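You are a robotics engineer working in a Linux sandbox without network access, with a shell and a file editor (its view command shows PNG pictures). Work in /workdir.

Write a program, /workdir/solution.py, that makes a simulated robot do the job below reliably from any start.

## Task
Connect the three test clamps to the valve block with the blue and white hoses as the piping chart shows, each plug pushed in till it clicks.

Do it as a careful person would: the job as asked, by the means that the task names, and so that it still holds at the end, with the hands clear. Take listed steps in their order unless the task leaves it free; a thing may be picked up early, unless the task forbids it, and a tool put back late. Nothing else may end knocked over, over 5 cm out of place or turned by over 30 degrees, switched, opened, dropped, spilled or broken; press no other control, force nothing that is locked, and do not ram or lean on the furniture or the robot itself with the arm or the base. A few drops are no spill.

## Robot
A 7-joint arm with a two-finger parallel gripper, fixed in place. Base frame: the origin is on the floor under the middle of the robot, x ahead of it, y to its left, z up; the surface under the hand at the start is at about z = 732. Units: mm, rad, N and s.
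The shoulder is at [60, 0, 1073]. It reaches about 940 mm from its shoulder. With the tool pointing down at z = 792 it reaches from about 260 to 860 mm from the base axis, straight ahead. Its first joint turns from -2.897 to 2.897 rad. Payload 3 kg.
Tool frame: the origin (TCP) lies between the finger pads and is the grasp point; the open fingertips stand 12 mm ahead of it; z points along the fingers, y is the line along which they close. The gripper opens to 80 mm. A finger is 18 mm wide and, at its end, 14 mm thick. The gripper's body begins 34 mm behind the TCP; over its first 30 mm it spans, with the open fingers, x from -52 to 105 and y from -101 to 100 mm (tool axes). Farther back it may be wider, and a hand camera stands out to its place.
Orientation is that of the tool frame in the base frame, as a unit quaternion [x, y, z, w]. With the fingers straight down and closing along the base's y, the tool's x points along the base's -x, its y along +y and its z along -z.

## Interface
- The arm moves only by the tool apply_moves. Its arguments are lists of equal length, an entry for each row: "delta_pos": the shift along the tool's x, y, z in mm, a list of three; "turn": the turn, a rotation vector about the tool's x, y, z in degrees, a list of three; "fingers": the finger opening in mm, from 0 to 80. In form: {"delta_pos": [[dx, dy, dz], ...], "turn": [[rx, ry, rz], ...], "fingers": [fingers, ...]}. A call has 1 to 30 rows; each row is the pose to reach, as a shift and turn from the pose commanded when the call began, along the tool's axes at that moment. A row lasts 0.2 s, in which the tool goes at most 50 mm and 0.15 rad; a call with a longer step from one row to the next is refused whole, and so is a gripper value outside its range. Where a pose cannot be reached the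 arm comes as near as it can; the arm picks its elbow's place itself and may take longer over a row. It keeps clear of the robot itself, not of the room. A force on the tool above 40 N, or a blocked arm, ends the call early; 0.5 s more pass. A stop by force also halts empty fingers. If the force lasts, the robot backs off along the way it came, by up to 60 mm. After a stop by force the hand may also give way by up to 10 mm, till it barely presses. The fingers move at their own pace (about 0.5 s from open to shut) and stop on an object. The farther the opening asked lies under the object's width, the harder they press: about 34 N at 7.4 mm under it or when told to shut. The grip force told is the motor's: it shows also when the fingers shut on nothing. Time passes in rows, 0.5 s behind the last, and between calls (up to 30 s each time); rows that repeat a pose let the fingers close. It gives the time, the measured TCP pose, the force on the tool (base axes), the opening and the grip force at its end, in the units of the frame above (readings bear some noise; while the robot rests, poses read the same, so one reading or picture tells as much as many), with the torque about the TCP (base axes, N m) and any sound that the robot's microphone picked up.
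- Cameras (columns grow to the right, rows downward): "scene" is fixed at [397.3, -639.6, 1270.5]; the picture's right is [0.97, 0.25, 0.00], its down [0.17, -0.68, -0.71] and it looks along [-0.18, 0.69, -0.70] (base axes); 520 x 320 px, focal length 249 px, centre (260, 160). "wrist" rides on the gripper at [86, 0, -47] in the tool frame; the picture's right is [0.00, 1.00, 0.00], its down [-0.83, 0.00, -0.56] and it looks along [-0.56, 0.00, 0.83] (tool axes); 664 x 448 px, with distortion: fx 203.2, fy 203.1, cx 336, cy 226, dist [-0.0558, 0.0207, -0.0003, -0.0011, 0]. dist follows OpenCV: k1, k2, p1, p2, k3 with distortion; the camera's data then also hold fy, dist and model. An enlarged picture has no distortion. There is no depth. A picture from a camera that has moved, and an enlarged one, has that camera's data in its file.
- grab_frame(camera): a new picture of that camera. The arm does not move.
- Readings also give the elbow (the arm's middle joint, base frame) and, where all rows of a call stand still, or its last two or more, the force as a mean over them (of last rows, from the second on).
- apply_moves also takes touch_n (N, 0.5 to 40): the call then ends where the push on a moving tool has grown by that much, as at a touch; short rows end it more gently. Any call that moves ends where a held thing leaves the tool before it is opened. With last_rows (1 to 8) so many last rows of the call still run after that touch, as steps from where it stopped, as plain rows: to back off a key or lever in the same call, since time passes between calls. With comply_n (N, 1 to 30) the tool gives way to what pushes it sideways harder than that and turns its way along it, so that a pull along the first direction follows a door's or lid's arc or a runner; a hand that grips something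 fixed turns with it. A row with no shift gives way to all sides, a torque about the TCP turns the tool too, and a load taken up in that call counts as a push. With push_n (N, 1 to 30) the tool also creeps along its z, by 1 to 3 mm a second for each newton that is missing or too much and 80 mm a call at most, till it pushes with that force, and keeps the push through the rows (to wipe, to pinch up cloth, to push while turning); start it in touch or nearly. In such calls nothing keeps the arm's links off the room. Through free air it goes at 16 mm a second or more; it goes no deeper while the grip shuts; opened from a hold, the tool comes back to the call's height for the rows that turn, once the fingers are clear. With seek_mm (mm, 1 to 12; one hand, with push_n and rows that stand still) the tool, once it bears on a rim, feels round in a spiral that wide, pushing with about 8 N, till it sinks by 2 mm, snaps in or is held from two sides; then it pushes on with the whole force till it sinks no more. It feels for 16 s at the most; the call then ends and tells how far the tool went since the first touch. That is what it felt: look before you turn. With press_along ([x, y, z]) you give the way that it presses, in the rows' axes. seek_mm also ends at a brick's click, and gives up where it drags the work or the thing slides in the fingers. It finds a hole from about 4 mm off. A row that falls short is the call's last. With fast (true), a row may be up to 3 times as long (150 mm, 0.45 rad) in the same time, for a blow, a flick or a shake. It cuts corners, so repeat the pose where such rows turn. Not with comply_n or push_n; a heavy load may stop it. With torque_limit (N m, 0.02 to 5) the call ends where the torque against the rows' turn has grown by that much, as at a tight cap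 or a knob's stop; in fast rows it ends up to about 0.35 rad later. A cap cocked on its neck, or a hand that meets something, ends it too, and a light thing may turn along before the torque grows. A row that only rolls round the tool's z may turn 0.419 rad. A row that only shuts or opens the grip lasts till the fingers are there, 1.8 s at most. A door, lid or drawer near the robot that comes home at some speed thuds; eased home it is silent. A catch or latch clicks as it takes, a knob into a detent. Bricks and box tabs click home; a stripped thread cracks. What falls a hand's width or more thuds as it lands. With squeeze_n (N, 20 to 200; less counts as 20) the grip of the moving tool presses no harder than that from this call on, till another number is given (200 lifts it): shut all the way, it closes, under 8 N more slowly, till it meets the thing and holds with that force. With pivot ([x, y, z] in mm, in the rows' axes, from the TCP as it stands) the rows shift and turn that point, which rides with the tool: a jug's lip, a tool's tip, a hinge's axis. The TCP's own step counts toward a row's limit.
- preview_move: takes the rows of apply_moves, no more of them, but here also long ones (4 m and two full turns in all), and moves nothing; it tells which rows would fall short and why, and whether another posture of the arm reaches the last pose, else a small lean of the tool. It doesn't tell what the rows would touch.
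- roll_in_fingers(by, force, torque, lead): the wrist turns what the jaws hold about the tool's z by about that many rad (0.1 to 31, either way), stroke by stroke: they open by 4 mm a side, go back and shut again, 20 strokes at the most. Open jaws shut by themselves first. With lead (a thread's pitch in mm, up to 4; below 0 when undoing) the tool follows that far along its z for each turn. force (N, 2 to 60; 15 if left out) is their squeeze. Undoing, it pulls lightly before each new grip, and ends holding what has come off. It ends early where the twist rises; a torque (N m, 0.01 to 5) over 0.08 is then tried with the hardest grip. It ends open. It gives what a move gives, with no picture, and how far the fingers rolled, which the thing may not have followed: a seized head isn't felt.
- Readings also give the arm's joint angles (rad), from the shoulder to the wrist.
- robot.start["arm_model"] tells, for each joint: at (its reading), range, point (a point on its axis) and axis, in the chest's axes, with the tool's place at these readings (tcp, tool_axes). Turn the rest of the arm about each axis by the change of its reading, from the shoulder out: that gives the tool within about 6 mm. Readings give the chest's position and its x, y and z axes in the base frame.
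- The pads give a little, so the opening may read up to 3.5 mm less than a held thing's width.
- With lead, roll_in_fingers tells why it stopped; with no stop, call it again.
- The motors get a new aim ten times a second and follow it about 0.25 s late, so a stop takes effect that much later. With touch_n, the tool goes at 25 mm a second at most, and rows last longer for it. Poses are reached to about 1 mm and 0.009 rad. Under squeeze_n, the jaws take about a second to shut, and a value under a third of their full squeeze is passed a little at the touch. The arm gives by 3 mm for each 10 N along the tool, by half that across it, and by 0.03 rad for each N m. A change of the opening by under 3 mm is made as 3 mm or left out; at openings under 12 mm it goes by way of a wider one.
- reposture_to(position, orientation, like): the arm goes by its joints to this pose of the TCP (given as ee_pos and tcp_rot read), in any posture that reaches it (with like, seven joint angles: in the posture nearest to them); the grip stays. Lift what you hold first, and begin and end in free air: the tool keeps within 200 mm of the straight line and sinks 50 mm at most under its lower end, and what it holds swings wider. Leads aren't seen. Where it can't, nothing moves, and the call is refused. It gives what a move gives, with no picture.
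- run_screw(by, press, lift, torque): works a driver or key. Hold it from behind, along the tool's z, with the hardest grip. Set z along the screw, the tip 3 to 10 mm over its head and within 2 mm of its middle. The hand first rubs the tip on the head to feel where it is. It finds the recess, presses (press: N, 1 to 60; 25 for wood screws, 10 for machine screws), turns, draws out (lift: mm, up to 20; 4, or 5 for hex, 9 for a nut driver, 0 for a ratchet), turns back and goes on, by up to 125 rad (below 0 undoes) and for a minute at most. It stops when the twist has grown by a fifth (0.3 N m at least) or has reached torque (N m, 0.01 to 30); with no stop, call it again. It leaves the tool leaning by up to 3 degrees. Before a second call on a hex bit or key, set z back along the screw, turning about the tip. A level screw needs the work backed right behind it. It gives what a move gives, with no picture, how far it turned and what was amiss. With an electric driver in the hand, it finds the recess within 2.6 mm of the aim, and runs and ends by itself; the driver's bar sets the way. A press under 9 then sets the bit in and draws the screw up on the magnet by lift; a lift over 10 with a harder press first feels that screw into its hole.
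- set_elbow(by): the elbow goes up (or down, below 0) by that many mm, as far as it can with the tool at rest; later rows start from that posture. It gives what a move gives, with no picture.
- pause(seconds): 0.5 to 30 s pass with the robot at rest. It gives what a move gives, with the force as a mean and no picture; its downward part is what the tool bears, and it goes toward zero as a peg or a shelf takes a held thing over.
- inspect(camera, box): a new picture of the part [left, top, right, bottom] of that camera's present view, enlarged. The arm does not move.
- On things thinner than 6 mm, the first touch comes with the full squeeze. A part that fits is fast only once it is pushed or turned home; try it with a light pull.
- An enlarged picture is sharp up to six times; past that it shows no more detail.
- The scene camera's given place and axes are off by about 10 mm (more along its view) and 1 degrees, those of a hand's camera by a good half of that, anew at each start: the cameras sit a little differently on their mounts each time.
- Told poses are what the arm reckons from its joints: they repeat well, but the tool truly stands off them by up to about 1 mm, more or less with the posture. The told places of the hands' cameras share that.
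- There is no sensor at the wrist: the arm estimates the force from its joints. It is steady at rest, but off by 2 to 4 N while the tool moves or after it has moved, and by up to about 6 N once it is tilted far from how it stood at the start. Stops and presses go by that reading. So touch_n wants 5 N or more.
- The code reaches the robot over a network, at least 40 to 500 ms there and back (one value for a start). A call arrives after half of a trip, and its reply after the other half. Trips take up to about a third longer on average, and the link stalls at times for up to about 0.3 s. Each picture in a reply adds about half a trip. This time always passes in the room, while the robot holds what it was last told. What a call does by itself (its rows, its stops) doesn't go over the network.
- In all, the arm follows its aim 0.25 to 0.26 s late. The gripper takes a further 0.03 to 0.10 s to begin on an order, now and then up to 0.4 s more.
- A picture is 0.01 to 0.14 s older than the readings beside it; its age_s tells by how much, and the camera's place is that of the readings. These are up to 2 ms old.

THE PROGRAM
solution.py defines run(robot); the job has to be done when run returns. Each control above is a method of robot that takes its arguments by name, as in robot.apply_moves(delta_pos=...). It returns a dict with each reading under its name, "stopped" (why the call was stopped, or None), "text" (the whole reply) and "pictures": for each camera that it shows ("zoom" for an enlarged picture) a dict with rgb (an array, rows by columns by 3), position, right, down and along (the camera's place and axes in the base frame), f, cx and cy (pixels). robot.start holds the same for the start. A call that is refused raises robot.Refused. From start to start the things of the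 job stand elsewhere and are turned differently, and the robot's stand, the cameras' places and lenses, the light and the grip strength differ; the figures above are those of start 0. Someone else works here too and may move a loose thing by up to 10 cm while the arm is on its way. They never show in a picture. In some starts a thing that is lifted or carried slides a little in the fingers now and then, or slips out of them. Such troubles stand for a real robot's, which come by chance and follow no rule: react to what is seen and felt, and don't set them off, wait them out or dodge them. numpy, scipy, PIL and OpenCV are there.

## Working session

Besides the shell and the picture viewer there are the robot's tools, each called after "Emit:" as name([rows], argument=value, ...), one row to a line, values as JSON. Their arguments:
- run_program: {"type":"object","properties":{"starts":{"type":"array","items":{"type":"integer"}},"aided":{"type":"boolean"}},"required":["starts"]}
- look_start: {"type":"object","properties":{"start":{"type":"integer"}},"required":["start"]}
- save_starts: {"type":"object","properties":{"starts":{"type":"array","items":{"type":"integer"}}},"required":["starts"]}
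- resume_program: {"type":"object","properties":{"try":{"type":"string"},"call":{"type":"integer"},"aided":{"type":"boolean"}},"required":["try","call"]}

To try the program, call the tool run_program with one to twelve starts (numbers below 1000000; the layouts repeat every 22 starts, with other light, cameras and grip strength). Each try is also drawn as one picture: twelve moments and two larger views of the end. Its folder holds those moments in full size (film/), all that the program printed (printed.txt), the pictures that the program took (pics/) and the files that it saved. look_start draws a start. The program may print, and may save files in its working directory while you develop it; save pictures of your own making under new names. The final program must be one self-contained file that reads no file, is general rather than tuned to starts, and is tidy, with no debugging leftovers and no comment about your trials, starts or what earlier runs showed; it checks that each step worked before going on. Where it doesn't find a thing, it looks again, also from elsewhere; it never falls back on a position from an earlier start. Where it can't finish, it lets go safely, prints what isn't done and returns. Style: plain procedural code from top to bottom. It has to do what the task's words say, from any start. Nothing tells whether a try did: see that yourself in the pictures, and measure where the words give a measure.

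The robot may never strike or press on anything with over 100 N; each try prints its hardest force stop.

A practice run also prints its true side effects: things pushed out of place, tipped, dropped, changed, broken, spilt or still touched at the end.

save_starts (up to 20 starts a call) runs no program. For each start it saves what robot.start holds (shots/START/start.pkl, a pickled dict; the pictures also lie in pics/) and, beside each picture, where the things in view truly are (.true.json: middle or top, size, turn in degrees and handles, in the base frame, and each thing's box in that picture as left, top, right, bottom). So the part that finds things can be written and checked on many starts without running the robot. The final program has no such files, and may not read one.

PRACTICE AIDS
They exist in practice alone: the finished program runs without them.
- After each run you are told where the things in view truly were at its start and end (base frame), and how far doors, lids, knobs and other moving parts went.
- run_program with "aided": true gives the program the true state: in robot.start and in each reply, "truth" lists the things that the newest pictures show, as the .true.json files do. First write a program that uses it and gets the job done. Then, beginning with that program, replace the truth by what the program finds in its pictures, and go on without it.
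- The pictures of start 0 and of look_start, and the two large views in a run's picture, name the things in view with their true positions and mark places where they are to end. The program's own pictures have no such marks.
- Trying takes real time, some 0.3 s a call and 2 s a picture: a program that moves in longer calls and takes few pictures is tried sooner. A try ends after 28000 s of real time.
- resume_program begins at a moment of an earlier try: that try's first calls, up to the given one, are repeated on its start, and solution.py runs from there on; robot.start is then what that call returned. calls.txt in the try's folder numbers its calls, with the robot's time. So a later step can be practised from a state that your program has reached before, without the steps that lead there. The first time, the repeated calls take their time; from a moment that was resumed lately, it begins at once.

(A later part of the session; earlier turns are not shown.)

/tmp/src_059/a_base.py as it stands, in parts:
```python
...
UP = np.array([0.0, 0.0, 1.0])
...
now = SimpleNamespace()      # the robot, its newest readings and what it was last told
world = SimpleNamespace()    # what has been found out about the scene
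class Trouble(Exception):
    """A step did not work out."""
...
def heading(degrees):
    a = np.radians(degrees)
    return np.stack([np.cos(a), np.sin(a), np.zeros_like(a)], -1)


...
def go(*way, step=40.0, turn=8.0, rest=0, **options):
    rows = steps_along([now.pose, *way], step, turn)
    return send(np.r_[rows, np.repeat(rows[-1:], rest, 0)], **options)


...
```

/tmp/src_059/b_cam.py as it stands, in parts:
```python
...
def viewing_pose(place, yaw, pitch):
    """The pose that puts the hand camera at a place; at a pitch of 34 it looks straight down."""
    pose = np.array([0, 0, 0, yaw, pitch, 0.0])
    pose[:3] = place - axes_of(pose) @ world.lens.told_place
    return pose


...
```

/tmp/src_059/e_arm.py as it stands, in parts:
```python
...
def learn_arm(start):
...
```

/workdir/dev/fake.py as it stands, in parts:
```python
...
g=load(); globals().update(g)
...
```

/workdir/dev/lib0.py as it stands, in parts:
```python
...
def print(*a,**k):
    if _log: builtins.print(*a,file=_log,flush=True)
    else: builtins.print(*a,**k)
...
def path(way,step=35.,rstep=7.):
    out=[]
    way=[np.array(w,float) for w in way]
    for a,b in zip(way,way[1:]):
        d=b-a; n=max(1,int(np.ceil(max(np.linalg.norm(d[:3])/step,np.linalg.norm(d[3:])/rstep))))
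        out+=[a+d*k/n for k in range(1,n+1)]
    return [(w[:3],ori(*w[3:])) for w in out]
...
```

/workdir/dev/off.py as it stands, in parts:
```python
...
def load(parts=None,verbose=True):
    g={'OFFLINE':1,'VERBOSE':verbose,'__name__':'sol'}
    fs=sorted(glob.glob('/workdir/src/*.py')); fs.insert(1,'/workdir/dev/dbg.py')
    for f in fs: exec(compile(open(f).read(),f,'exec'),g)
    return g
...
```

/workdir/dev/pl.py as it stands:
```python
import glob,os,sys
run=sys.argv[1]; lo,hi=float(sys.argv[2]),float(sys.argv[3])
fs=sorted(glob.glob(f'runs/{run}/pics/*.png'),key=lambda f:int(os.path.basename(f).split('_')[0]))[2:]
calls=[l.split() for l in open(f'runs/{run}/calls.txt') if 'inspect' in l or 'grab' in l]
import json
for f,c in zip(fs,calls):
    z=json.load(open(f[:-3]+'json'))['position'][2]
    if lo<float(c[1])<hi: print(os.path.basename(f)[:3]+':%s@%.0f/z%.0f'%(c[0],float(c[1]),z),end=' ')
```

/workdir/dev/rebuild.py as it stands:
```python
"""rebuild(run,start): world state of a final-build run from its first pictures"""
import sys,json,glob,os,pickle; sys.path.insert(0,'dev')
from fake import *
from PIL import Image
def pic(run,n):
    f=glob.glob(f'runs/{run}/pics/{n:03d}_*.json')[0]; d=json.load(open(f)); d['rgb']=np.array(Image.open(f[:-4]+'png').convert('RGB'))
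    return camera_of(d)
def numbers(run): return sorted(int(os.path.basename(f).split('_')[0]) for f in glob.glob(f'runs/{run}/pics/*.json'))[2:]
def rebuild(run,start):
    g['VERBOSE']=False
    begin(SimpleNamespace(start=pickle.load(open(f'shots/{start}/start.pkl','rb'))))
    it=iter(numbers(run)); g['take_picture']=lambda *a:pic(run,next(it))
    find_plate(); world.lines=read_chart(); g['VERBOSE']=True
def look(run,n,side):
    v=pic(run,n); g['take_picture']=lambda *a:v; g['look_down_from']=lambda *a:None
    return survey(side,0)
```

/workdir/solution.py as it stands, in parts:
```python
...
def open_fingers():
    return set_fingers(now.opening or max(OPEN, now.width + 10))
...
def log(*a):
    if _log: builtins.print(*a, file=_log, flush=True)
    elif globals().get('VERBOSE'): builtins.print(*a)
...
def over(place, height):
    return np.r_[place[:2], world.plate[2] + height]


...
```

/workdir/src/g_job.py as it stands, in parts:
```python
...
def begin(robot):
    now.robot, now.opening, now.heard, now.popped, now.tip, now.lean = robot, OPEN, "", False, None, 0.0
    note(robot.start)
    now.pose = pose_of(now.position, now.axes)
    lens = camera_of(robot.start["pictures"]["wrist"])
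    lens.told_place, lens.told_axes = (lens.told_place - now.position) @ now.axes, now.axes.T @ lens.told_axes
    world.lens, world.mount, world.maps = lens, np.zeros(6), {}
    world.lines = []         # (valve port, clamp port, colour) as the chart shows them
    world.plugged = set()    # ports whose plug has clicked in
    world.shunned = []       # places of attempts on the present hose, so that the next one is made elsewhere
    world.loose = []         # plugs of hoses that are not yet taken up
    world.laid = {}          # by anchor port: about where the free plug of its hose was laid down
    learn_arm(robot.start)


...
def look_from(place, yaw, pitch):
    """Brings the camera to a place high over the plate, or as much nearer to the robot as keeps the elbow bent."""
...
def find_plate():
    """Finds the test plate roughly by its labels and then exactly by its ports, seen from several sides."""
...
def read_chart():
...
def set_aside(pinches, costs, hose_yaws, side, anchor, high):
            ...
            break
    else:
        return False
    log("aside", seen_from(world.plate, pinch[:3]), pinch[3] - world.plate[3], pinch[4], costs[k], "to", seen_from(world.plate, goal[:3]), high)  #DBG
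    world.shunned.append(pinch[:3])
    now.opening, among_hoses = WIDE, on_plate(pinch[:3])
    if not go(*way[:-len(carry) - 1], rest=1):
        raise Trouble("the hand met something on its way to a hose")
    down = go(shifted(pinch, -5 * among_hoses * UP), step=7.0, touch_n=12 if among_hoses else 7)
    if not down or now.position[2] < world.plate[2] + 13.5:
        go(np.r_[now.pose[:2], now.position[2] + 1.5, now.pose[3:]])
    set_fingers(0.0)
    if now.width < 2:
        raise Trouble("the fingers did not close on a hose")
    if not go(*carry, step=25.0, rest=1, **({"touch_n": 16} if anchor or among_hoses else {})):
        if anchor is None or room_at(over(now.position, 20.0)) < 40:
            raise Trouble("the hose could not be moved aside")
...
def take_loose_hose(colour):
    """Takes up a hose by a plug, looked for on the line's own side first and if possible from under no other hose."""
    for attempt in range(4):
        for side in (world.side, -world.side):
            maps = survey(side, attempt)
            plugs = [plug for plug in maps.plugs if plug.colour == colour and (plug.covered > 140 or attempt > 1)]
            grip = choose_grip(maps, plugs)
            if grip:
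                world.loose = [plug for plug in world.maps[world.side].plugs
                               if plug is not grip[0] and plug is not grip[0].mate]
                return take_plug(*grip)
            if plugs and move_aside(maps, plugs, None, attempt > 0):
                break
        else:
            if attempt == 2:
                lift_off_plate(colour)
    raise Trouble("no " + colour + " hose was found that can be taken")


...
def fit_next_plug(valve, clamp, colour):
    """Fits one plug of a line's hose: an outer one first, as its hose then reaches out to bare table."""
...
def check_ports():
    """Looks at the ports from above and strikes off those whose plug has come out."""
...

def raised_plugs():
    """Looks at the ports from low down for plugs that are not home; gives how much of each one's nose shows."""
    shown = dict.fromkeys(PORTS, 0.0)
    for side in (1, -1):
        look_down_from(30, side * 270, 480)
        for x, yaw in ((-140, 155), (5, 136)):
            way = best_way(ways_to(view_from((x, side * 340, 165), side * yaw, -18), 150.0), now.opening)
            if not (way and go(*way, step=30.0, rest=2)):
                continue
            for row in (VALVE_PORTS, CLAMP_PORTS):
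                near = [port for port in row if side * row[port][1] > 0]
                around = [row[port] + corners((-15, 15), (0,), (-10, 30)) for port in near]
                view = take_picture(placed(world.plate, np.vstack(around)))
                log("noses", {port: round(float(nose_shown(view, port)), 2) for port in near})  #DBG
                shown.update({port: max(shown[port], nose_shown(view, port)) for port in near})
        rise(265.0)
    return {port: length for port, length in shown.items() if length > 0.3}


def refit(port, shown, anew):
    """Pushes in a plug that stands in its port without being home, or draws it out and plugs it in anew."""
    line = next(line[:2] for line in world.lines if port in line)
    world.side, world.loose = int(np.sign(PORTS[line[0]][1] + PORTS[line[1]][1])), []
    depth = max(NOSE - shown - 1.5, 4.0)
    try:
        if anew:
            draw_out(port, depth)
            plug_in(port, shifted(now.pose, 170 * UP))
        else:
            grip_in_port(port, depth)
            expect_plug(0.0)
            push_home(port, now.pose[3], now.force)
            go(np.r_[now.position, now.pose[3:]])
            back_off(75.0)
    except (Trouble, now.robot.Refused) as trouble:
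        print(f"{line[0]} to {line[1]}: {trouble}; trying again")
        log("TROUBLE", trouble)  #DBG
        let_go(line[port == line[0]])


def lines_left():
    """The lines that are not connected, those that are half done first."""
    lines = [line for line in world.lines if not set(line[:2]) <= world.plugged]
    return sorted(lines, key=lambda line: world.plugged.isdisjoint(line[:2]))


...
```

```bash
cd /workdir; grep -n "stopped" runs/063_start1550/log.txt | grep -v "changed b" | cut -c1-330; python3 - <<'E'
def sub(f,a,b):
    s=open(f).read(); assert s.count(a)==1,(f,a,s.count(a)); open(f,'w').write(s.replace(a,b))
G='src/g_job.py'
sub(G,'''    learn_arm(robot.start)
''','''    world.missed = []        # the colour of each search for a hose that came to nothing
    learn_arm(robot.start)
''')
sub(G,'''    raise Trouble("no " + colour + " hose was found that can be taken")''','''    world.missed.append(colour)
    raise Trouble("no " + colour + " hose was found that can be taken")''')
s=open(G).read(); print(s[s.index('def raised_plugs'):s.index('def refit')]); print(s[s.index('def lines_left'):])
E
python3 - <<'E'
import sys; sys.path.insert(0,'/workdir/dev')
from rebuild import *
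g['VERBOSE']=False
for st,plate in ((1561,(424,424,720,45.)),(1550,(269,480,720,45.)),(1556,(340,374,720,45.)),(1546,(455,50,720,0.)),(1546,(605,50,720,0.)),(1546,(605,100,720,0.))):
    begin(SimpleNamespace(start=pickle.load(open(f'shots/{st}/start.pkl','rb'))))
    world.plate=np.array(plate,float); go(viewing_pose(440 * heading(25.) + 1200 * UP, 25 + 180, 22), rest=1); out=[]
    for stand in (((30, 0, 360), 180, 50), ((-20, -90, 330), 260, 15),((-120, 0, 330), 180, 8), ((-20, 90, 330), 100, 15),((-20, 0, 380), 180, -25), ((0, 80, 420), 180, -15)):
        look_from(*stand); out.append('p%.0f q4=%.2f q6=%.2f'%(now.pose[4],now.joints[3],now.joints[5]))
    print(plate,*out,sep=' | ')
E
```

```text
45:send 5 t 1137.6 to [ 411.    352.49  743.01 -165.      0.      0.  ] err [1.   0.11 1.29] F [ 0.5 -1.8  0.3] w 38.5 q [ 0.89  0.54 -0.07  2.34  0.16  0.27  0.4 ] stopped in row 5: the force on the tool passed its limit at 40 N (the readings are from after the stop); the commanded pose is now the measured one 
def raised_plugs():
    """Looks at the ports from low down for plugs that are not home; gives how much of each one's nose shows."""
    shown = dict.fromkeys(PORTS, 0.0)
    for side in (1, -1):
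        look_down_from(30, side * 270, 480)
        for x, yaw in ((-140, 155), (5, 136)):
            way = best_way(ways_to(view_from((x, side * 340, 165), side * yaw, -18), 150.0), now.opening)
            if not (way and go(*way, step=30.0, rest=2)):
                continue
            for row in (VALVE_PORTS, CLAMP_PORTS):
                near = [port for port in row if side * row[port][1] > 0]
                around = [row[port] + corners((-15, 15), (0,), (-10, 30)) for port in near]
                view = take_picture(placed(world.plate, np.vstack(around)))
                log("noses", {port: round(float(nose_shown(view, port)), 2) for port in near})  #DBG
                shown.update({port: max(shown[port], nose_shown(view, port)) for port in near})
        rise(265.0)
    return {port: length for port, length in shown.items() if length > 0.3}



def lines_left():
    """The lines that are not connected, those that are half done first."""
    lines = [line for line in world.lines if not set(line[:2]) <= world.plugged]
    return sorted(lines, key=lambda line: world.plugged.isdisjoint(line[:2]))


def run(robot):
    begin(robot)
    try:
        find_plate()
        world.lines = read_chart()
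    except (Trouble, robot.Refused) as trouble:
        print("No hose is connected:", trouble)
        return
    refitted = []
    for _ in range(60):
        try:
            if now.popped:
                check_ports()
            if lines_left():
                fit_next_plug(*lines_left()[0])
                continue
            raised = raised_plugs()
            check_ports()
            port = min(raised, key=refitted.count, default=None)
            if lines_left():
                continue
            if port is None or refitted.count(port) > 2:
                print("Not home: " + ", ".join(raised) if raised else "All six hoses are connected.")
                return
            refitted.append(port)
            refit(port, raised[port], refitted.count(port) > 1 and raised[port] > 1)
        except (Trouble, robot.Refused) as trouble:
            print(trouble)
            log("TROUBLE2", trouble)  #DBG
            now.tip = None
            open_fingers()
    go(np.r_[over(now.pose, 300.0), now.pose[3:]], step=10.0, touch_n=15)
    left = ", ".join(f"{valve} to {clamp}" for valve, clamp, _ in lines_left())
    print("Not connected: " + left if left else "All plugs clicked in, but the last look at the ports is missing.")

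(424, 424, 720, 45.0) | p48 q4=0.99 q6=2.12 | p15 q4=2.11 q6=0.99 | p8 q4=2.16 q6=1.04 | p15 q4=2.13 q6=0.93 | p-25 q4=2.08 q6=0.56 | p-15 q4=1.78 q6=0.92
(269, 480, 720, 45.0) | p50 q4=1.20 q6=2.05 | p15 q4=2.20 q6=1.03 | p8 q4=2.28 q6=1.01 | p15 q4=2.29 q6=0.80 | p-25 q4=2.20 q6=0.59 | p-15 q4=1.85 q6=0.93
(340, 374, 720, 45.0) | p50 q4=1.50 q6=1.94 | p15 q4=2.42 q6=0.93 | p8 q4=2.47 q6=1.00 | p15 q4=2.45 q6=0.87 | p-25 q4=2.39 q6=0.52 | p-15 q4=2.11 q6=0.85
(455, 50, 720, 0.0) | p50 q4=1.83 q6=1.84 | p15 q4=2.62 q6=0.98 | p8 q4=2.68 q6=1.01 | p15 q4=2.67 q6=0.83 | p-25 q4=2.59 q6=0.57 | p-15 q4=2.33 q6=0.85
(605, 50, 720, 0.0) | p48 q4=1.09 q6=2.10 | p15 q4=2.15 q6=0.96 | p8 q4=2.20 q6=1.03 | p15 q4=2.17 q6=0.94 | p-25 q4=2.12 q6=0.56 | p-15 q4=1.83 q6=0.91
(605, 100, 720, 0.0) | p48 q4=1.05 q6=2.12 | p15 q4=2.12 q6=0.99 | p8 q4=2.18 q6=1.04 | p15 q4=2.16 q6=0.91 | p-25 q4=2.10 q6=0.57 | p-15 q4=1.77 q6=0.92
```

```bash
cd /workdir; python3 - <<'E'
def sub(f,a,b):
    s=open(f).read(); assert s.count(a)==1,(f,a,s.count(a)); open(f,'w').write(s.replace(a,b))
G='src/g_job.py'
sub(G,"-5 * among_hoses * UP), step=7.0,","-5 * among_hoses * UP), step=4.0,")
sub(G,"for port, length in shown.items() if length > 0.3}","for port, length in shown.items() if length > 0.3 and port in world.plugged}")
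s=open(G).read(); old=s[s.index('def lines_left'):]
sub(G,old,'''def lines_left():
    """The lines that are not connected, those that are half done first."""
    lines = [line for line in world.lines if not set(line[:2]) <= world.plugged]
    return sorted(lines, key=lambda line: world.plugged.isdisjoint(line[:2]))


def next_line():
    """The line to work on, or None. A colour is given up when its hoses have been looked for in vain several times."""
    return next((line for line in lines_left() if world.missed.count(line[2]) < 4), None)


def report(*faults):
    faults = [f"{valve} to {clamp} is not connected" for valve, clamp, _ in lines_left()] + list(faults)
    print("Not done: " + "; ".join(faults) if faults else "All six hoses are connected.")


def run(robot):
    begin(robot)
    try:
        find_plate()
        world.lines = read_chart()
    except (Trouble, robot.Refused) as trouble:
        print("No hose is connected:", trouble)
        return
    refitted = []
    for _ in range(60):
        try:
            if now.popped:
                check_ports()
            if next_line():
                fit_next_plug(*next_line())
                continue
            raised = raised_plugs()
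            check_ports()
            port = min(raised, key=refitted.count, default=None)
            if next_line():
                continue
            if port is None or refitted.count(port) > 2:
                return report(*(f"the plug in {name} is not home" for name in raised))
            refitted.append(port)
            refit(port, raised[port], refitted.count(port) > 1 and raised[port] > 1)
        except (Trouble, robot.Refused) as trouble:
            print(trouble)
            log("TROUBLE2", trouble)  #DBG
            now.tip = None
            open_fingers()
    go(np.r_[over(now.pose, 300.0), now.pose[3:]], step=10.0, touch_n=15)
    report("the last look at the ports is missing")
''')
E
./mkfinal.sh; awk 'length>120' solution.py; python3 -m pyflakes solution.py 2>&1 | head; diff /tmp/solution_059.py solution.py | grep -c '^[<>]'; grep -n -B3 -A3 "the plug in the fingers" solution.py; rm -rf /tmp/src_064; cp -r src /tmp/src_064; cp solution.py /tmp/solution_064.py
```

```text
python3.13: No module named pyflakes
174
542-    return spots[found], yaws[scores.argmax(0)[found]], scores.max(0)[found]
543-
544-
545:# ---------------------------------------------------------------- the plug in the fingers
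546-
547-def from_tool(points):
548-    return now.position + points @ now.axes.T
```

Emit:
run_program(starts=[1781,1770,1760,1762,1763,1764,1765,1767,1769,1772,1773,1774])

```text
start 1781: the program ran to its end; ended at 958 s after 378 calls; force stops 0; side effects: none; picture: runs/064_start1781/film.png
truly, at the start (base frame, mm): blue test hose middle [205.0, 545.0, 726.0]; blue hose plug middle [289.0, 622.0, 728.0], turned -89.0 degrees; blue hose plug middle [309.0, 587.0, 728.0], turned -148.0 degrees; blue test hose middle [88.0, 683.0, 724.0]; blue hose plug middle [133.0, 787.0, 728.0], turned -124.0 degrees; blue hose plug middle [168.0, 763.0, 728.0], turned -124.0 degrees; blue test hose middle [723.0, 268.0, 724.0]; blue hose plug middle [782.0, 365.0, 728.0], turned -131.0 degrees; blue hose plug middle [814.0, 338.0, 728.0], turned -131.0 degrees; white test hose middle [152.0, 575.0, 726.0]; white hose plug middle [187.0, 684.0, 728.0], turned -123.0 degrees; white hose plug middle [223.0, 662.0, 728.0], turned -121.0 degrees; white test hose middle [572.0, 247.0, 724.0]; white hose plug middle [648.0, 334.0, 728.0], turned -147.0 degrees; white hose plug middle [671.0, 298.0, 728.0], turned -147.0 degrees; white test hose middle [758.0, 204.0, 724.0]
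truly, at the end (base frame, mm): blue test hose middle [365.0, 530.0, 860.0]; blue hose plug middle [280.0, 481.0, 794.0], turned -65.0 degrees; blue hose plug middle [458.0, 492.0, 783.0], turned -130.0 degrees; blue test hose middle [320.0, 502.0, 846.0]; blue hose plug middle [388.0, 563.0, 783.0], turned -16.0 degrees; blue hose plug middle [364.0, 397.0, 794.0], turned -65.0 degrees; blue test hose middle [470.0, 398.0, 886.0]; blue hose plug middle [529.0, 421.0, 783.0], turned 15.0 degrees; blue hose plug middle [447.0, 314.0, 794.0], turned -124.0 degrees; white test hose middle [368.0, 465.0, 863.0]; white hose plug middle [422.0, 529.0, 783.0], turned -15.0 degrees; white hose plug middle [398.0, 363.0, 794.0], turned -121.0 degrees; white test hose middle [487.0, 364.0, 879.0]; white hose plug middle [563.0, 388.0, 783.0], turned 11.0 degrees; white hose plug middle [481.0, 280.0, 794.0], turned -90.0 degrees; white test hose middle [385.0, 453.0, 863.0]
1A to Y OUT: the fingers did not close on a hose; trying again
1B to Y IN: the plug was taken badly; trying again
All six hoses are connected.

start 1770: the program ran to its end; ended at 1097 s after 462 calls; force stops 0; side effects: none; picture: runs/064_start1770/film.png
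truly, at the start (base frame, mm): blue test hose middle [56.0, 576.0, 724.0]; blue hose plug middle [153.0, 635.0, 728.0], turned -159.0 degrees; blue hose plug middle [168.0, 596.0, 728.0], turned -159.0 degrees; blue test hose middle [89.0, 742.0, 724.0]; blue hose plug middle [181.0, 808.0, 728.0], turned -155.0 degrees; blue hose plug middle [199.0, 770.0, 728.0], turned -155.0 degrees; blue test hose middle [546.0, 259.0, 726.0]; blue hose plug middle [628.0, 337.0, 728.0], turned -106.0 degrees; blue hose plug middle [651.0, 303.0, 728.0], turned -141.0 degrees; white test hose middle [0.0, 651.0, 725.0]; white hose plug middle [88.0, 722.0, 728.0], turned 28.0 degrees; white hose plug middle [108.0, 685.0, 728.0], turned -152.0 degrees; white test hose middle [474.0, 267.0, 726.0]; white hose plug middle [519.0, 350.0, 728.0], turned -154.0 degrees; white hose plug middle [537.0, 313.0, 728.0], turned 160.0 degrees; white test hose middle [665.0, 120.0, 724.0]
truly, at the end (base frame, mm): blue test hose middle [264.0, 556.0, 871.0]; blue hose plug middle [174.0, 516.0, 794.0], turned -65.0 degrees; blue hose plug middle [352.0, 528.0, 783.0], turned -73.0 degrees; blue test hose middle [279.0, 512.0, 870.0]; blue hose plug middle [282.0, 598.0, 783.0], turned -15.0 degrees; blue hose plug middle [258.0, 433.0, 794.0], turned 45.0 degrees; blue test hose middle [431.0, 382.0, 866.0]; blue hose plug middle [341.0, 349.0, 794.0], turned -111.0 degrees; blue hose plug middle [423.0, 457.0, 783.0], turned 178.0 degrees; white test hose middle [348.0, 477.0, 846.0]; white hose plug middle [291.0, 399.0, 794.0], turned -26.0 degrees; white hose plug middle [316.0, 564.0, 783.0], turned -59.0 degrees; white test hose middle [379.0, 381.0, 850.0]; white hose plug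 middle [457.0, 423.0, 783.0], turned 3.0 degrees; white hose plug middle [375.0, 315.0, 794.0], turned -124.0 degrees; white test hose middle [288.0, 516.0, 875.0]
1B to Y IN: the fingers did not close on a plug; trying again
3B to Z IN: the plug slipped out; trying again
3B to Z IN: the plug was taken badly; trying again
All six hoses are connected.

start 1760: the program ran to its end; ended at 1234 s after 436 calls; force stops 0; side effects: none; picture: runs/064_start1760/film.png
truly, at the start (base frame, mm): blue test hose middle [443.0, 248.0, 724.0]; blue hose plug middle [557.0, 248.0, 728.0], turned 170.0 degrees; blue hose plug middle [549.0, 207.0, 728.0], turned 170.0 degrees; blue test hose middle [443.0, 411.0, 725.0]; blue hose plug middle [542.0, 467.0, 728.0], turned -162.0 degrees; blue hose plug middle [554.0, 429.0, 729.0], turned -62.0 degrees; blue test hose middle [706.0, -250.0, 729.0]; blue hose plug middle [807.0, -201.0, 728.0], turned 162.0 degrees; blue hose plug middle [793.0, -241.0, 728.0], turned 156.0 degrees; white test hose middle [575.0, 394.0, 724.0]; white hose plug middle [677.0, 344.0, 728.0], turned 144.0 degrees; white hose plug middle [652.0, 310.0, 728.0], turned 144.0 degrees; white test hose middle [579.0, -260.0, 724.0]; white hose plug middle [688.0, -227.0, 728.0], turned -172.0 degrees; white hose plug middle [692.0, -268.0, 728.0], turned -176.0 degrees; white test hose middle [641.0, -385.0, 724.0]
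truly, at the end (base frame, mm): blue test hose middle [536.0, 124.0, 832.0]; blue hose plug middle [622.0, 124.0, 783.0], turned -49.0 degrees; blue hose plug middle [488.0, 24.0, 794.0], turned -145.0 degrees; blue test hose middle [564.0, 97.0, 858.0]; blue hose plug middle [622.0, 24.0, 783.0], turned -108.0 degrees; blue hose plug middle [488.0, 142.0, 794.0], turned -113.0 degrees; blue test hose middle [561.0, -34.0, 842.0]; blue hose plug middle [488.0, -94.0, 794.0], turned 150.0 degrees; blue hose plug middle [622.0, -76.0, 783.0], turned -65.0 degrees; white test hose middle [523.0, 77.0, 833.0]; white hose plug middle [622.0, 76.0, 783.0], turned -57.0 degrees; white hose plug middle [488.0, -24.0, 794.0], turned -170.0 degrees; white test hose middle [568.0, -149.0, 893.0]; white hose plug middle [488.0, -142.0, 794.0], turned 127.0 degrees; white hose plug middle [622.0, -124.0, 783.0], turned 165.0 degrees; white test hose middle [564.0, 46.0, 837.0]
3A to Z OUT: the plug was taken badly; trying again
All six hoses are connected.

start 1762: the program ran to its end; ended at 1419 s after 479 calls; force stops 0; side effects: none; picture: runs/064_start1762/film.png
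truly, at the start (base frame, mm): blue test hose middle [174.0, 673.0, 732.0]; blue hose plug middle [258.0, 747.0, 728.0], turned -149.0 degrees; blue hose plug middle [280.0, 711.0, 728.0], turned -150.0 degrees; blue test hose middle [152.0, 751.0, 724.0]; blue hose plug middle [226.0, 836.0, 728.0], turned -142.0 degrees; blue hose plug middle [252.0, 803.0, 728.0], turned -142.0 degrees; blue test hose middle [519.0, 193.0, 724.0]; blue hose plug middle [573.0, 293.0, 728.0], turned -129.0 degrees; blue hose plug middle [605.0, 267.0, 728.0], turned -130.0 degrees; white test hose middle [108.0, 609.0, 724.0]; white hose plug middle [166.0, 706.0, 728.0], turned -132.0 degrees; white hose plug middle [197.0, 678.0, 728.0], turned -131.0 degrees; white test hose middle [394.0, 218.0, 724.0]; white hose plug middle [481.0, 294.0, 728.0], turned -157.0 degrees; white hose plug middle [498.0, 255.0, 728.0], turned -157.0 degrees; white test hose middle [611.0, 226.0, 724.0]
truly, at the end (base frame, mm): blue test hose middle [226.0, 524.0, 868.0]; blue hose plug middle [317.0, 492.0, 783.0], turned 113.0 degrees; blue hose plug middle [139.0, 481.0, 794.0], turned 157.0 degrees; blue test hose middle [169.0, 489.0, 820.0]; blue hose plug middle [246.0, 563.0, 784.0], turned -17.0 degrees; blue hose plug middle [222.0, 397.0, 794.0], turned -25.0 degrees; blue test hose middle [342.0, 385.0, 894.0]; blue hose plug middle [305.0, 314.0, 794.0], turned 132.0 degrees; blue hose plug middle [387.0, 422.0, 783.0], turned 157.0 degrees; white test hose middle [254.0, 468.0, 884.0]; white hose plug middle [172.0, 447.0, 794.0], turned -25.0 degrees; white hose plug middle [351.0, 458.0, 783.0], turned -70.0 degrees; white test hose middle [283.0, 434.0, 881.0]; white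 hose plug middle [256.0, 364.0, 795.0], turned -122.0 degrees; white hose plug middle [280.0, 528.0, 783.0], turned -11.0 degrees; white test hose middle [334.0, 362.0, 859.0]
1B to Y IN: the plug slipped out; trying again
1B to Y IN: the plug was taken badly; trying again
1B to Y IN: the plug was taken badly; trying again
All six hoses are connected.

start 1763: the program ran to its end; ended at 1130 s after 406 calls; force stops 0; side effects: none; picture: runs/064_start1763/film.png
truly, at the start (base frame, mm): blue test hose middle [317.0, 574.0, 724.0]; blue hose plug middle [376.0, 669.0, 728.0], turned -138.0 degrees; blue hose plug middle [409.0, 643.0, 728.0], turned -131.0 degrees; blue test hose middle [60.0, 648.0, 724.0]; blue hose plug middle [143.0, 726.0, 728.0], turned -148.0 degrees; blue hose plug middle [165.0, 690.0, 728.0], turned -148.0 degrees; blue test hose middle [653.0, 98.0, 724.0]; blue hose plug middle [712.0, 195.0, 728.0], turned -132.0 degrees; blue hose plug middle [743.0, 167.0, 728.0], turned -132.0 degrees; white test hose middle [274.0, 519.0, 728.0]; white hose plug middle [348.0, 608.0, 728.0], turned -32.0 degrees; white hose plug middle [371.0, 574.0, 728.0], turned 40.0 degrees; white test hose middle [558.0, 168.0, 724.0]; white hose plug middle [632.0, 253.0, 728.0], turned -142.0 degrees; white hose plug middle [658.0, 220.0, 728.0], turned -142.0 degrees; white test hose middle [743.0, -32.0, 724.0]
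truly, at the end (base frame, mm): blue test hose middle [366.0, 452.0, 863.0]; blue hose plug middle [280.0, 410.0, 794.0], turned -80.0 degrees; blue hose plug middle [458.0, 422.0, 783.0], turned -126.0 degrees; blue test hose middle [339.0, 404.0, 833.0]; blue hose plug middle [388.0, 492.0, 783.0], turned -14.0 degrees; blue hose plug middle [364.0, 326.0, 794.0], turned -26.0 degrees; blue test hose middle [474.0, 322.0, 889.0]; blue hose plug middle [529.0, 350.0, 783.0], turned 15.0 degrees; blue hose plug middle [447.0, 243.0, 794.0], turned -127.0 degrees; white test hose middle [361.0, 403.0, 845.0]; white hose plug middle [397.0, 293.0, 794.0], turned 1.0 degrees; white hose plug middle [422.0, 458.0, 783.0], turned -69.0 degrees; white test hose middle [510.0, 289.0, 889.0]; white hose plug middle [563.0, 317.0, 782.0], turned 15.0 degrees; white hose plug middle [481.0, 209.0, 794.0], turned -133.0 degrees; white test hose middle [398.0, 412.0, 872.0]
1B to Y IN: the plug was taken badly; trying again
1B to Y IN: the plug was taken badly; trying again
All six hoses are connected.

start 1764: the program ran to its end; ended at 1101 s after 418 calls; force stops 0; side effects: none; picture: runs/064_start1764/film.png
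truly, at the start (base frame, mm): blue test hose middle [420.0, 295.0, 724.0]; blue hose plug middle [531.0, 320.0, 728.0], turned -178.0 degrees; blue hose plug middle [532.0, 278.0, 728.0], turned -178.0 degrees; blue test hose middle [282.0, 491.0, 724.0]; blue hose plug middle [396.0, 483.0, 728.0], turned 165.0 degrees; blue hose plug middle [385.0, 442.0, 728.0], turned 165.0 degrees; blue test hose middle [394.0, -277.0, 724.0]; blue hose plug middle [507.0, -263.0, 728.0], turned 177.0 degrees; blue hose plug middle [505.0, -305.0, 728.0], turned 177.0 degrees; white test hose middle [493.0, 380.0, 724.0]; white hose plug middle [607.0, 384.0, 728.0], turned 171.0 degrees; white hose plug middle [600.0, 342.0, 728.0], turned 171.0 degrees; white test hose middle [317.0, -169.0, 724.0]; white hose plug middle [434.0, -177.0, 728.0], turned 152.0 degrees; white hose plug middle [414.0, -213.0, 728.0], turned 151.0 degrees; white test hose middle [390.0, -410.0, 724.0]
truly, at the end (base frame, mm): blue test hose middle [430.0, 64.0, 809.0]; blue hose plug middle [472.0, 174.0, 783.0], turned -125.0 degrees; blue hose plug middle [338.0, 74.0, 794.0], turned -65.0 degrees; blue test hose middle [428.0, 153.0, 877.0]; blue hose plug middle [338.0, 192.0, 794.0], turned -109.0 degrees; blue hose plug middle [472.0, 74.0, 783.0], turned -28.0 degrees; blue test hose middle [398.0, 2.0, 886.0]; blue hose plug middle [472.0, -26.0, 783.0], turned -89.0 degrees; blue hose plug middle [338.0, -44.0, 794.0], turned -59.0 degrees; white test hose middle [400.0, 59.0, 874.0]; white hose plug middle [472.0, 126.0, 783.0], turned -114.0 degrees; white hose plug middle [338.0, 26.0, 794.0], turned -101.0 degrees; white test hose middle [419.0, -144.0, 841.0]; white hose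 plug middle [472.0, -74.0, 783.0], turned 26.0 degrees; white hose plug middle [338.0, -92.0, 794.0], turned -58.0 degrees; white test hose middle [391.0, 90.0, 886.0]
2B to X IN: the fingers met something beside the plug; trying again
All six hoses are connected.

start 1765: the program ran to its end; ended at 2137 s after 794 calls; force stops 0; side effects: none; picture: runs/064_start1765/film.png
truly, at the start (base frame, mm): blue test hose middle [523.0, 298.0, 724.0]; blue hose plug middle [577.0, 259.0, 728.0], turned -161.0 degrees; blue hose plug middle [587.0, 218.0, 728.0], turned -168.0 degrees; blue test hose middle [362.0, 516.0, 724.0]; blue hose plug middle [468.0, 557.0, 728.0], turned -170.0 degrees; blue hose plug middle [475.0, 515.0, 728.0], turned -171.0 degrees; blue test hose middle [344.0, -205.0, 724.0]; blue hose plug middle [457.0, -208.0, 728.0], turned 168.0 degrees; blue hose plug middle [449.0, -249.0, 728.0], turned 168.0 degrees; white test hose middle [471.0, 469.0, 724.0]; white hose plug middle [587.0, 451.0, 728.0], turned 142.0 degrees; white hose plug middle [561.0, 418.0, 728.0], turned 141.0 degrees; white test hose middle [474.0, -103.0, 724.0]; white hose plug middle [583.0, -76.0, 728.0], turned 152.0 degrees; white hose plug middle [562.0, -112.0, 728.0], turned 148.0 degrees; white test hose middle [326.0, -391.0, 724.0]
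truly, at the end (base frame, mm): blue test hose middle [373.0, 179.0, 811.0]; blue hose plug middle [338.0, 242.0, 794.0], turned -177.0 degrees; blue hose plug middle [472.0, 124.0, 783.0], turned 67.0 degrees; blue test hose middle [409.0, 177.0, 841.0]; blue hose plug middle [338.0, 124.0, 794.0], turned -57.0 degrees; blue hose plug middle [472.0, 224.0, 783.0], turned -14.0 degrees; blue test hose middle [399.0, -36.0, 833.0]; blue hose plug middle [472.0, 24.0, 783.0], turned 31.0 degrees; blue hose plug middle [338.0, 6.0, 794.0], turned 14.0 degrees; white test hose middle [429.0, 81.0, 803.0]; white hose plug middle [337.0, 76.0, 794.0], turned -75.0 degrees; white hose plug middle [472.0, 176.0, 783.0], turned -57.0 degrees; white test hose middle [424.0, -85.0, 830.0]; white hose plug middle [338.0, -42.0, 794.0], turned 106.0 degrees; white hose plug middle [472.0, -24.0, 783.0], turned -59.0 degrees; white test hose middle [429.0, 183.0, 840.0]
1B to Y IN: the fingers did not close on a plug; trying again
2B to X IN: the plug has shifted in the fingers; trying again
2B to X IN: the hose from port X IN could not be lifted out; trying again
1A to Y OUT: the hose from port 1A could not be lifted out; trying again
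2A to X OUT: the fingers did not close on a hose; trying again
2A to X OUT: the plug was taken badly; trying again
2B to X IN: the plug was held up or lost over port X IN; trying again
All six hoses are connected.

start 1767: the program ran to its end; ended at 1662 s after 657 calls; force stops 0; side effects: none; picture: runs/064_start1767/film.png
truly, at the start (base frame, mm): blue test hose middle [212.0, 630.0, 732.0]; blue hose plug middle [319.0, 652.0, 728.0], turned -166.0 degrees; blue hose plug middle [326.0, 610.0, 728.0], turned -168.0 degrees; blue test hose middle [-103.0, 735.0, 724.0]; blue hose plug middle [-13.0, 805.0, 728.0], turned -153.0 degrees; blue hose plug middle [6.0, 768.0, 728.0], turned -153.0 degrees; blue test hose middle [502.0, 322.0, 724.0]; blue hose plug middle [545.0, 430.0, 728.0], turned -139.0 degrees; blue hose plug middle [573.0, 399.0, 728.0], turned -139.0 degrees; white test hose middle [135.0, 600.0, 724.0]; white hose plug middle [172.0, 707.0, 728.0], turned -120.0 degrees; white hose plug middle [208.0, 686.0, 728.0], turned -121.0 degrees; white test hose middle [355.0, 199.0, 724.0]; white hose plug middle [437.0, 282.0, 728.0], turned -170.0 degrees; white hose plug middle [447.0, 241.0, 728.0], turned -167.0 degrees; white test hose middle [610.0, 194.0, 724.0]
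truly, at the end (base frame, mm): blue test hose middle [226.0, 514.0, 859.0]; blue hose plug middle [139.0, 481.0, 794.0], turned -65.0 degrees; blue hose plug middle [317.0, 492.0, 783.0], turned -116.0 degrees; blue test hose middle [200.0, 474.0, 833.0]; blue hose plug middle [246.0, 563.0, 783.0], turned -14.0 degrees; blue hose plug middle [222.0, 397.0, 794.0], turned -25.0 degrees; blue test hose middle [367.0, 332.0, 844.0]; blue hose plug middle [387.0, 421.0, 783.0], turned 14.0 degrees; blue hose plug middle [305.0, 314.0, 794.0], turned 16.0 degrees; white test hose middle [213.0, 450.0, 853.0]; white hose plug middle [280.0, 529.0, 783.0], turned -12.0 degrees; white hose plug middle [256.0, 364.0, 795.0], turned -19.0 degrees; white test hose middle [362.0, 359.0, 846.0]; white hose plug middle [422.0, 387.0, 783.0], turned -44.0 degrees; white hose plug middle [340.0, 280.0, 794.0], turned -104.0 degrees; white test hose middle [263.0, 478.0, 851.0]
2B to X IN: the plug did not click into port X IN; trying again
2B to X IN: the plug did not click into port X IN; trying again
2B to X IN: the hand is caught in a hose; trying again
2B to X IN: the plug is not where it was seen; trying again
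2B to X IN: the plug is not where it was seen; trying again
All six hoses are connected.

start 1769: the program ran to its end; ended at 1972 s after 688 calls; force stops 0; side effects: none; picture: runs/064_start1769/film.png
truly, at the start (base frame, mm): blue test hose middle [424.0, 402.0, 724.0]; blue hose plug middle [537.0, 396.0, 728.0], turned 166.0 degrees; blue hose plug middle [527.0, 356.0, 728.0], turned 166.0 degrees; blue test hose middle [515.0, 527.0, 724.0]; blue hose plug middle [626.0, 528.0, 728.0], turned 175.0 degrees; blue hose plug middle [623.0, 487.0, 728.0], turned 175.0 degrees; blue test hose middle [317.0, -175.0, 724.0]; blue hose plug middle [429.0, -157.0, 728.0], turned 178.0 degrees; blue hose plug middle [428.0, -199.0, 728.0], turned 178.0 degrees; white test hose middle [412.0, 493.0, 724.0]; white hose plug middle [525.0, 485.0, 728.0], turned 165.0 degrees; white hose plug middle [514.0, 444.0, 728.0], turned 165.0 degrees; white test hose middle [373.0, -86.0, 724.0]; white hose plug middle [484.0, -67.0, 728.0], turned 179.0 degrees; white hose plug middle [484.0, -109.0, 728.0], turned 179.0 degrees; white test hose middle [444.0, -299.0, 724.0]
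truly, at the end (base frame, mm): blue test hose middle [440.0, 264.0, 830.0]; blue hose plug middle [472.0, 174.0, 783.0], turned 176.0 degrees; blue hose plug middle [338.0, 292.0, 794.0], turned -109.0 degrees; blue test hose middle [445.0, 190.0, 814.0]; blue hose plug middle [472.0, 274.0, 783.0], turned -115.0 degrees; blue hose plug middle [338.0, 174.0, 794.0], turned -154.0 degrees; blue test hose middle [286.0, -1.0, 758.0]; blue hose plug middle [412.0, 24.0, 746.0], turned -58.0 degrees; blue hose plug middle [317.0, -130.0, 728.0], turned -148.0 degrees; white test hose middle [370.0, 219.0, 834.0]; white hose plug middle [338.0, 126.0, 794.0], turned -4.0 degrees; white hose plug middle [472.0, 226.0, 783.0], turned -100.0 degrees; white test hose middle [396.0, 68.0, 855.0]; white hose plug middle [338.0, 8.0, 794.0], turned 45.0 degrees; white hose plug middle [472.0, 26.0, 783.0], turned 109.0 degrees; white test hose middle [437.0, 226.0, 867.0]
1A to Y OUT: the plug was taken badly; trying again
1A to Y OUT: the plug was taken badly; trying again
2A to X OUT: the plug was held up or lost over port X OUT; trying again
2A to X OUT: the plug is not where it was seen; trying again
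2A to X OUT: the plug is not where it was seen; trying again
2A to X OUT: the plug is not where it was seen; trying again
3A to Z OUT: the hose from port Z OUT could not be lifted out; trying again
3A to Z OUT: the hand met something on its way to a hose; trying again
3A to Z OUT: no blue hose was found that can be taken; trying again
3A to Z OUT: no blue hose was found that can be taken; trying again
3A to Z OUT: no blue hose was found that can be taken; trying again
3A to Z OUT: no blue hose was found that can be taken; trying again
3B to Z IN: the plug was held up or lost on its way; trying again
3B to Z IN: the plug was held up or lost on its way; trying again
Not done: 3A to Z OUT is not connected

start 1772: the program ran to its end; ended at 1290 s after 530 calls; force stops 0; side effects: none; picture: runs/064_start1772/film.png
truly, at the start (base frame, mm): blue test hose middle [438.0, 332.0, 724.0]; blue hose plug middle [487.0, 455.0, 729.0], turned -69.0 degrees; blue hose plug middle [565.0, 303.0, 728.0], turned -156.0 degrees; blue test hose middle [458.0, 491.0, 724.0]; blue hose plug middle [570.0, 514.0, 728.0], turned -179.0 degrees; blue hose plug middle [570.0, 472.0, 728.0], turned 179.0 degrees; blue test hose middle [520.0, -277.0, 724.0]; blue hose plug middle [616.0, -216.0, 728.0], turned -158.0 degrees; blue hose plug middle [632.0, -255.0, 728.0], turned -158.0 degrees; white test hose middle [560.0, 369.0, 724.0]; white hose plug middle [654.0, 432.0, 728.0], turned -157.0 degrees; white hose plug middle [671.0, 394.0, 728.0], turned -156.0 degrees; white test hose middle [373.0, -127.0, 724.0]; white hose plug middle [487.0, -127.0, 728.0], turned 169.0 degrees; white hose plug middle [479.0, -169.0, 728.0], turned 169.0 degrees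; white test hose middle [415.0, -302.0, 726.0]
truly, at the end (base frame, mm): blue test hose middle [507.0, 130.0, 820.0]; blue hose plug middle [522.0, 224.0, 783.0], turned -118.0 degrees; blue hose plug middle [388.0, 124.0, 794.0], turned -157.0 degrees; blue test hose middle [477.0, 210.0, 882.0]; blue hose plug middle [522.0, 124.0, 783.0], turned -109.0 degrees; blue hose plug middle [388.0, 242.0, 794.0], turned -110.0 degrees; blue test hose middle [425.0, -24.0, 797.0]; blue hose plug middle [388.0, 6.0, 794.0], turned -29.0 degrees; blue hose plug middle [522.0, 24.0, 783.0], turned -173.0 degrees; white test hose middle [423.0, 156.0, 841.0]; white hose plug middle [522.0, 176.0, 783.0], turned -60.0 degrees; white hose plug middle [388.0, 76.0, 794.0], turned -131.0 degrees; white test hose middle [473.0, -32.0, 885.0]; white hose plug middle [388.0, -42.0, 794.0], turned -45.0 degrees; white hose plug middle [522.0, -24.0, 783.0], turned -105.0 degrees; white test hose middle [482.0, 170.0, 875.0]
1B to Y IN: the plug was taken badly; trying again
1B to Y IN: the plug was taken badly; trying again
1B to Y IN: the plug was taken badly; trying again
1B to Y IN: the plug does not sit well in the fingers; trying again
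All six hoses are connected.

start 1773: the program ran to its end; ended at 899 s after 381 calls; force stops 0; side effects: none; picture: runs/064_start1773/film.png
truly, at the start (base frame, mm): blue test hose middle [97.0, 640.0, 726.0]; blue hose plug middle [194.0, 687.0, 728.0], turned -165.0 degrees; blue hose plug middle [215.0, 652.0, 728.0], turned -162.0 degrees; blue test hose middle [-38.0, 737.0, 724.0]; blue hose plug middle [43.0, 816.0, 728.0], turned -146.0 degrees; blue hose plug middle [66.0, 782.0, 728.0], turned -146.0 degrees; blue test hose middle [488.0, 165.0, 724.0]; blue hose plug middle [558.0, 255.0, 728.0], turned -138.0 degrees; blue hose plug middle [586.0, 223.0, 728.0], turned -138.0 degrees; white test hose middle [75.0, 700.0, 726.0]; white hose plug middle [154.0, 783.0, 728.0], turned -143.0 degrees; white hose plug middle [176.0, 748.0, 728.0], turned 131.0 degrees; white test hose middle [421.0, 226.0, 724.0]; white hose plug middle [486.0, 319.0, 728.0], turned -136.0 degrees; white hose plug middle [515.0, 289.0, 728.0], turned -136.0 degrees; white test hose middle [618.0, 155.0, 724.0]
truly, at the end (base frame, mm): blue test hose middle [230.0, 519.0, 877.0]; blue hose plug middle [139.0, 481.0, 794.0], turned -27.0 degrees; blue hose plug middle [317.0, 492.0, 783.0], turned -70.0 degrees; blue test hose middle [188.0, 503.0, 806.0]; blue hose plug middle [222.0, 397.0, 794.0], turned -25.0 degrees; blue hose plug middle [246.0, 563.0, 783.0], turned -69.0 degrees; blue test hose middle [328.0, 395.0, 887.0]; blue hose plug middle [388.0, 422.0, 783.0], turned 9.0 degrees; blue hose plug middle [305.0, 314.0, 794.0], turned -111.0 degrees; white test hose middle [276.0, 445.0, 865.0]; white hose plug middle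 [280.0, 529.0, 783.0], turned -69.0 degrees; white hose plug middle [256.0, 363.0, 794.0], turned -21.0 degrees; white test hose middle [355.0, 366.0, 883.0]; white hose plug middle [421.0, 388.0, 783.0], turned 15.0 degrees; white hose plug middle [339.0, 280.0, 794.0], turned -104.0 degrees; white test hose middle [259.0, 482.0, 878.0]
All six hoses are connected.

start 1774: the program ran to its end; ended at 1371 s after 509 calls; force stops 1, the hardest at 40 N; side effects: none; picture: runs/064_start1774/film.png
truly, at the start (base frame, mm): blue test hose middle [477.0, 323.0, 724.0]; blue hose plug middle [579.0, 366.0, 728.0], turned -162.0 degrees; blue hose plug middle [592.0, 326.0, 728.0], turned -160.0 degrees; blue test hose middle [468.0, 505.0, 724.0]; blue hose plug middle [582.0, 499.0, 728.0], turned 166.0 degrees; blue hose plug middle [572.0, 458.0, 728.0], turned 166.0 degrees; blue test hose middle [428.0, -273.0, 726.0]; blue hose plug middle [515.0, -200.0, 728.0], turned -115.0 degrees; blue hose plug middle [536.0, -237.0, 728.0], turned -148.0 degrees; white test hose middle [546.0, 367.0, 725.0]; white hose plug middle [657.0, 375.0, 728.0], turned 178.0 degrees; white hose plug middle [656.0, 333.0, 728.0], turned 174.0 degrees; white test hose middle [573.0, -106.0, 725.0]; white hose plug middle [624.0, -16.0, 728.0], turned 176.0 degrees; white hose plug middle [610.0, -46.0, 728.0], turned 5.0 degrees; white test hose middle [392.0, -290.0, 727.0]
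truly, at the end (base frame, mm): blue test hose middle [476.0, 206.0, 871.0]; blue hose plug middle [388.0, 242.0, 794.0], turned -110.0 degrees; blue hose plug middle [522.0, 124.0, 783.0], turned -174.0 degrees; blue test hose middle [467.0, 154.0, 854.0]; blue hose plug middle [522.0, 224.0, 783.0], turned -119.0 degrees; blue hose plug middle [388.0, 124.0, 794.0], turned -140.0 degrees; blue test hose middle [429.0, -8.0, 806.0]; blue hose plug middle [522.0, 24.0, 783.0], turned 12.0 degrees; blue hose plug middle [388.0, 6.0, 794.0], turned -166.0 degrees; white test hose middle [492.0, 110.0, 871.0]; white hose plug middle [522.0, 176.0, 783.0], turned -115.0 degrees; white hose plug middle [388.0, 76.0, 794.0], turned -120.0 degrees; white test hose middle [436.0, 13.0, 800.0]; white hose plug middle [388.0, -42.0, 794.0], turned -90.0 degrees; white hose plug middle [522.0, -24.0, 783.0], turned -114.0 degrees; white test hose middle [457.0, 154.0, 878.0]
1A to Y OUT: the plug was taken badly; trying again
1B to Y IN: the plug was taken badly; trying again
3A to Z OUT: no blue hose was found that can be taken; trying again
3B to Z IN: the plug in port 3B could not be gripped; trying again
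All six hoses are connected.
```

```bash
cd /workdir; python3 dev/pl.py 064_start1769 650 2000; cat dev/t58.py
```

```text
274:234@656/z1201 276:236@662/z888 281:241@678/z1202 283:243@684/z887 286:245@686/z868 291:250@704/z1202 294:253@714/z887 296:255@716/z868 298:257@719/z868 304:262@738/z1202 317:274@788/z1202 319:276@794/z888 323:280@799/z832 326:283@802/z886 330:286@832/z930 341:297@861/z1201 343:299@867/z1200 346:301@876/z885 350:305@881/z832 353:308@885/z887 357:312@902/z897 379:333@941/z841 381:335@950/z941 398:351@992/z1202 401:354@1003/z886 405:358@1008/z832 408:361@1011/z887 411:363@1034/z931 422:374@1064/z1201 425:377@1074/z887 429:381@1078/z832 432:384@1082/z887 437:388@1100/z816 449:400@1130/z1201 451:402@1136/z1202 463:413@1172/z1202 466:416@1183/z1201 468:418@1190/z1202 470:420@1199/z1201 472:422@1204/z1201 479:428@1228/z1201 481:430@1237/z1201 483:432@1244/z1200 485:434@1253/z1202 487:436@1258/z1202 489:438@1265/z1201 491:440@1269/z1121 493:442@1272/z1121 495:444@1276/z1122 498:446@1279/z1121 500:448@1286/z1201 502:450@1295/z1202 507:455@1306/z1201 509:457@1314/z1202 511:459@1320/z1201 513:461@1329/z1202 515:463@1334/z1201 517:465@1342/z1202 519:467@1346/z1121 522:469@1349/z1122 524:471@1353/z1121 526:473@1356/z1121 528:475@1362/z1200 530:477@1372/z1201 535:482@1383/z1201 537:484@1392/z1202 539:486@1398/z1201 541:488@1407/z1202 543:490@1412/z1201 545:492@1420/z1202 548:494@1424/z1122 550:496@1427/z1122 552:498@1431/z1121 554:500@1434/z1121 556:502@1441/z1201 558:504@1451/z1201 563:509@1462/z1201 565:511@1470/z1202 567:513@1477/z1201 569:515@1486/z1202 571:517@1491/z1202 573:519@1498/z1201 576:521@1502/z1122 578:523@1506/z1121 580:525@1509/z1122 582:527@1513/z1122 584:529@1520/z1202 586:531@1530/z1202 591:536@1541/z1202 604:548@1584/z1201 607:551@1594/z886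 611:555@1599/z832 614:558@1602/z887 620:564@1619/z1202 630:574@1654/z1202 633:577@1664/z886 638:581@1669/z831 641:584@1673/z886 648:591@1694/z1201 650:593@1701/z886 654:597@1705/z832 657:600@1709/z886 661:604@1724/z804 674:616@1753/z1200 684:626@1793/z1201 691:633@1824/z1096 694:636@1834/z805 706:647@1861/z1202 708:649@1867/z887 712:653@1872/z832 715:656@1875/z886 717:658@1893/z932 730:671@1930/z886 731:672@1930/z886 733:674@1934/z886 734:675@1934/z886 740:680@1954/z886 741:681@1954/z886 744:684@1964/z1122 746:686@1968/z1122 748:688@1971/z1122 import sys; sys.path.insert(0,'dev')
from t47 import *
ims=[]
for run in sorted(glob.glob(f'runs/{sys.argv[1]}*')):
    run=run[5:]; L=list(lows(run)); want=('3B','Z IN') if run[-4:] in sys.argv[2:] else ('2B','X IN')
    for port in want:
        for n,v,p in [x for x in L if x[2]==port][-2:]: ims.append(strip(v,p,run[-2:]))
sheet(ims,12)
```

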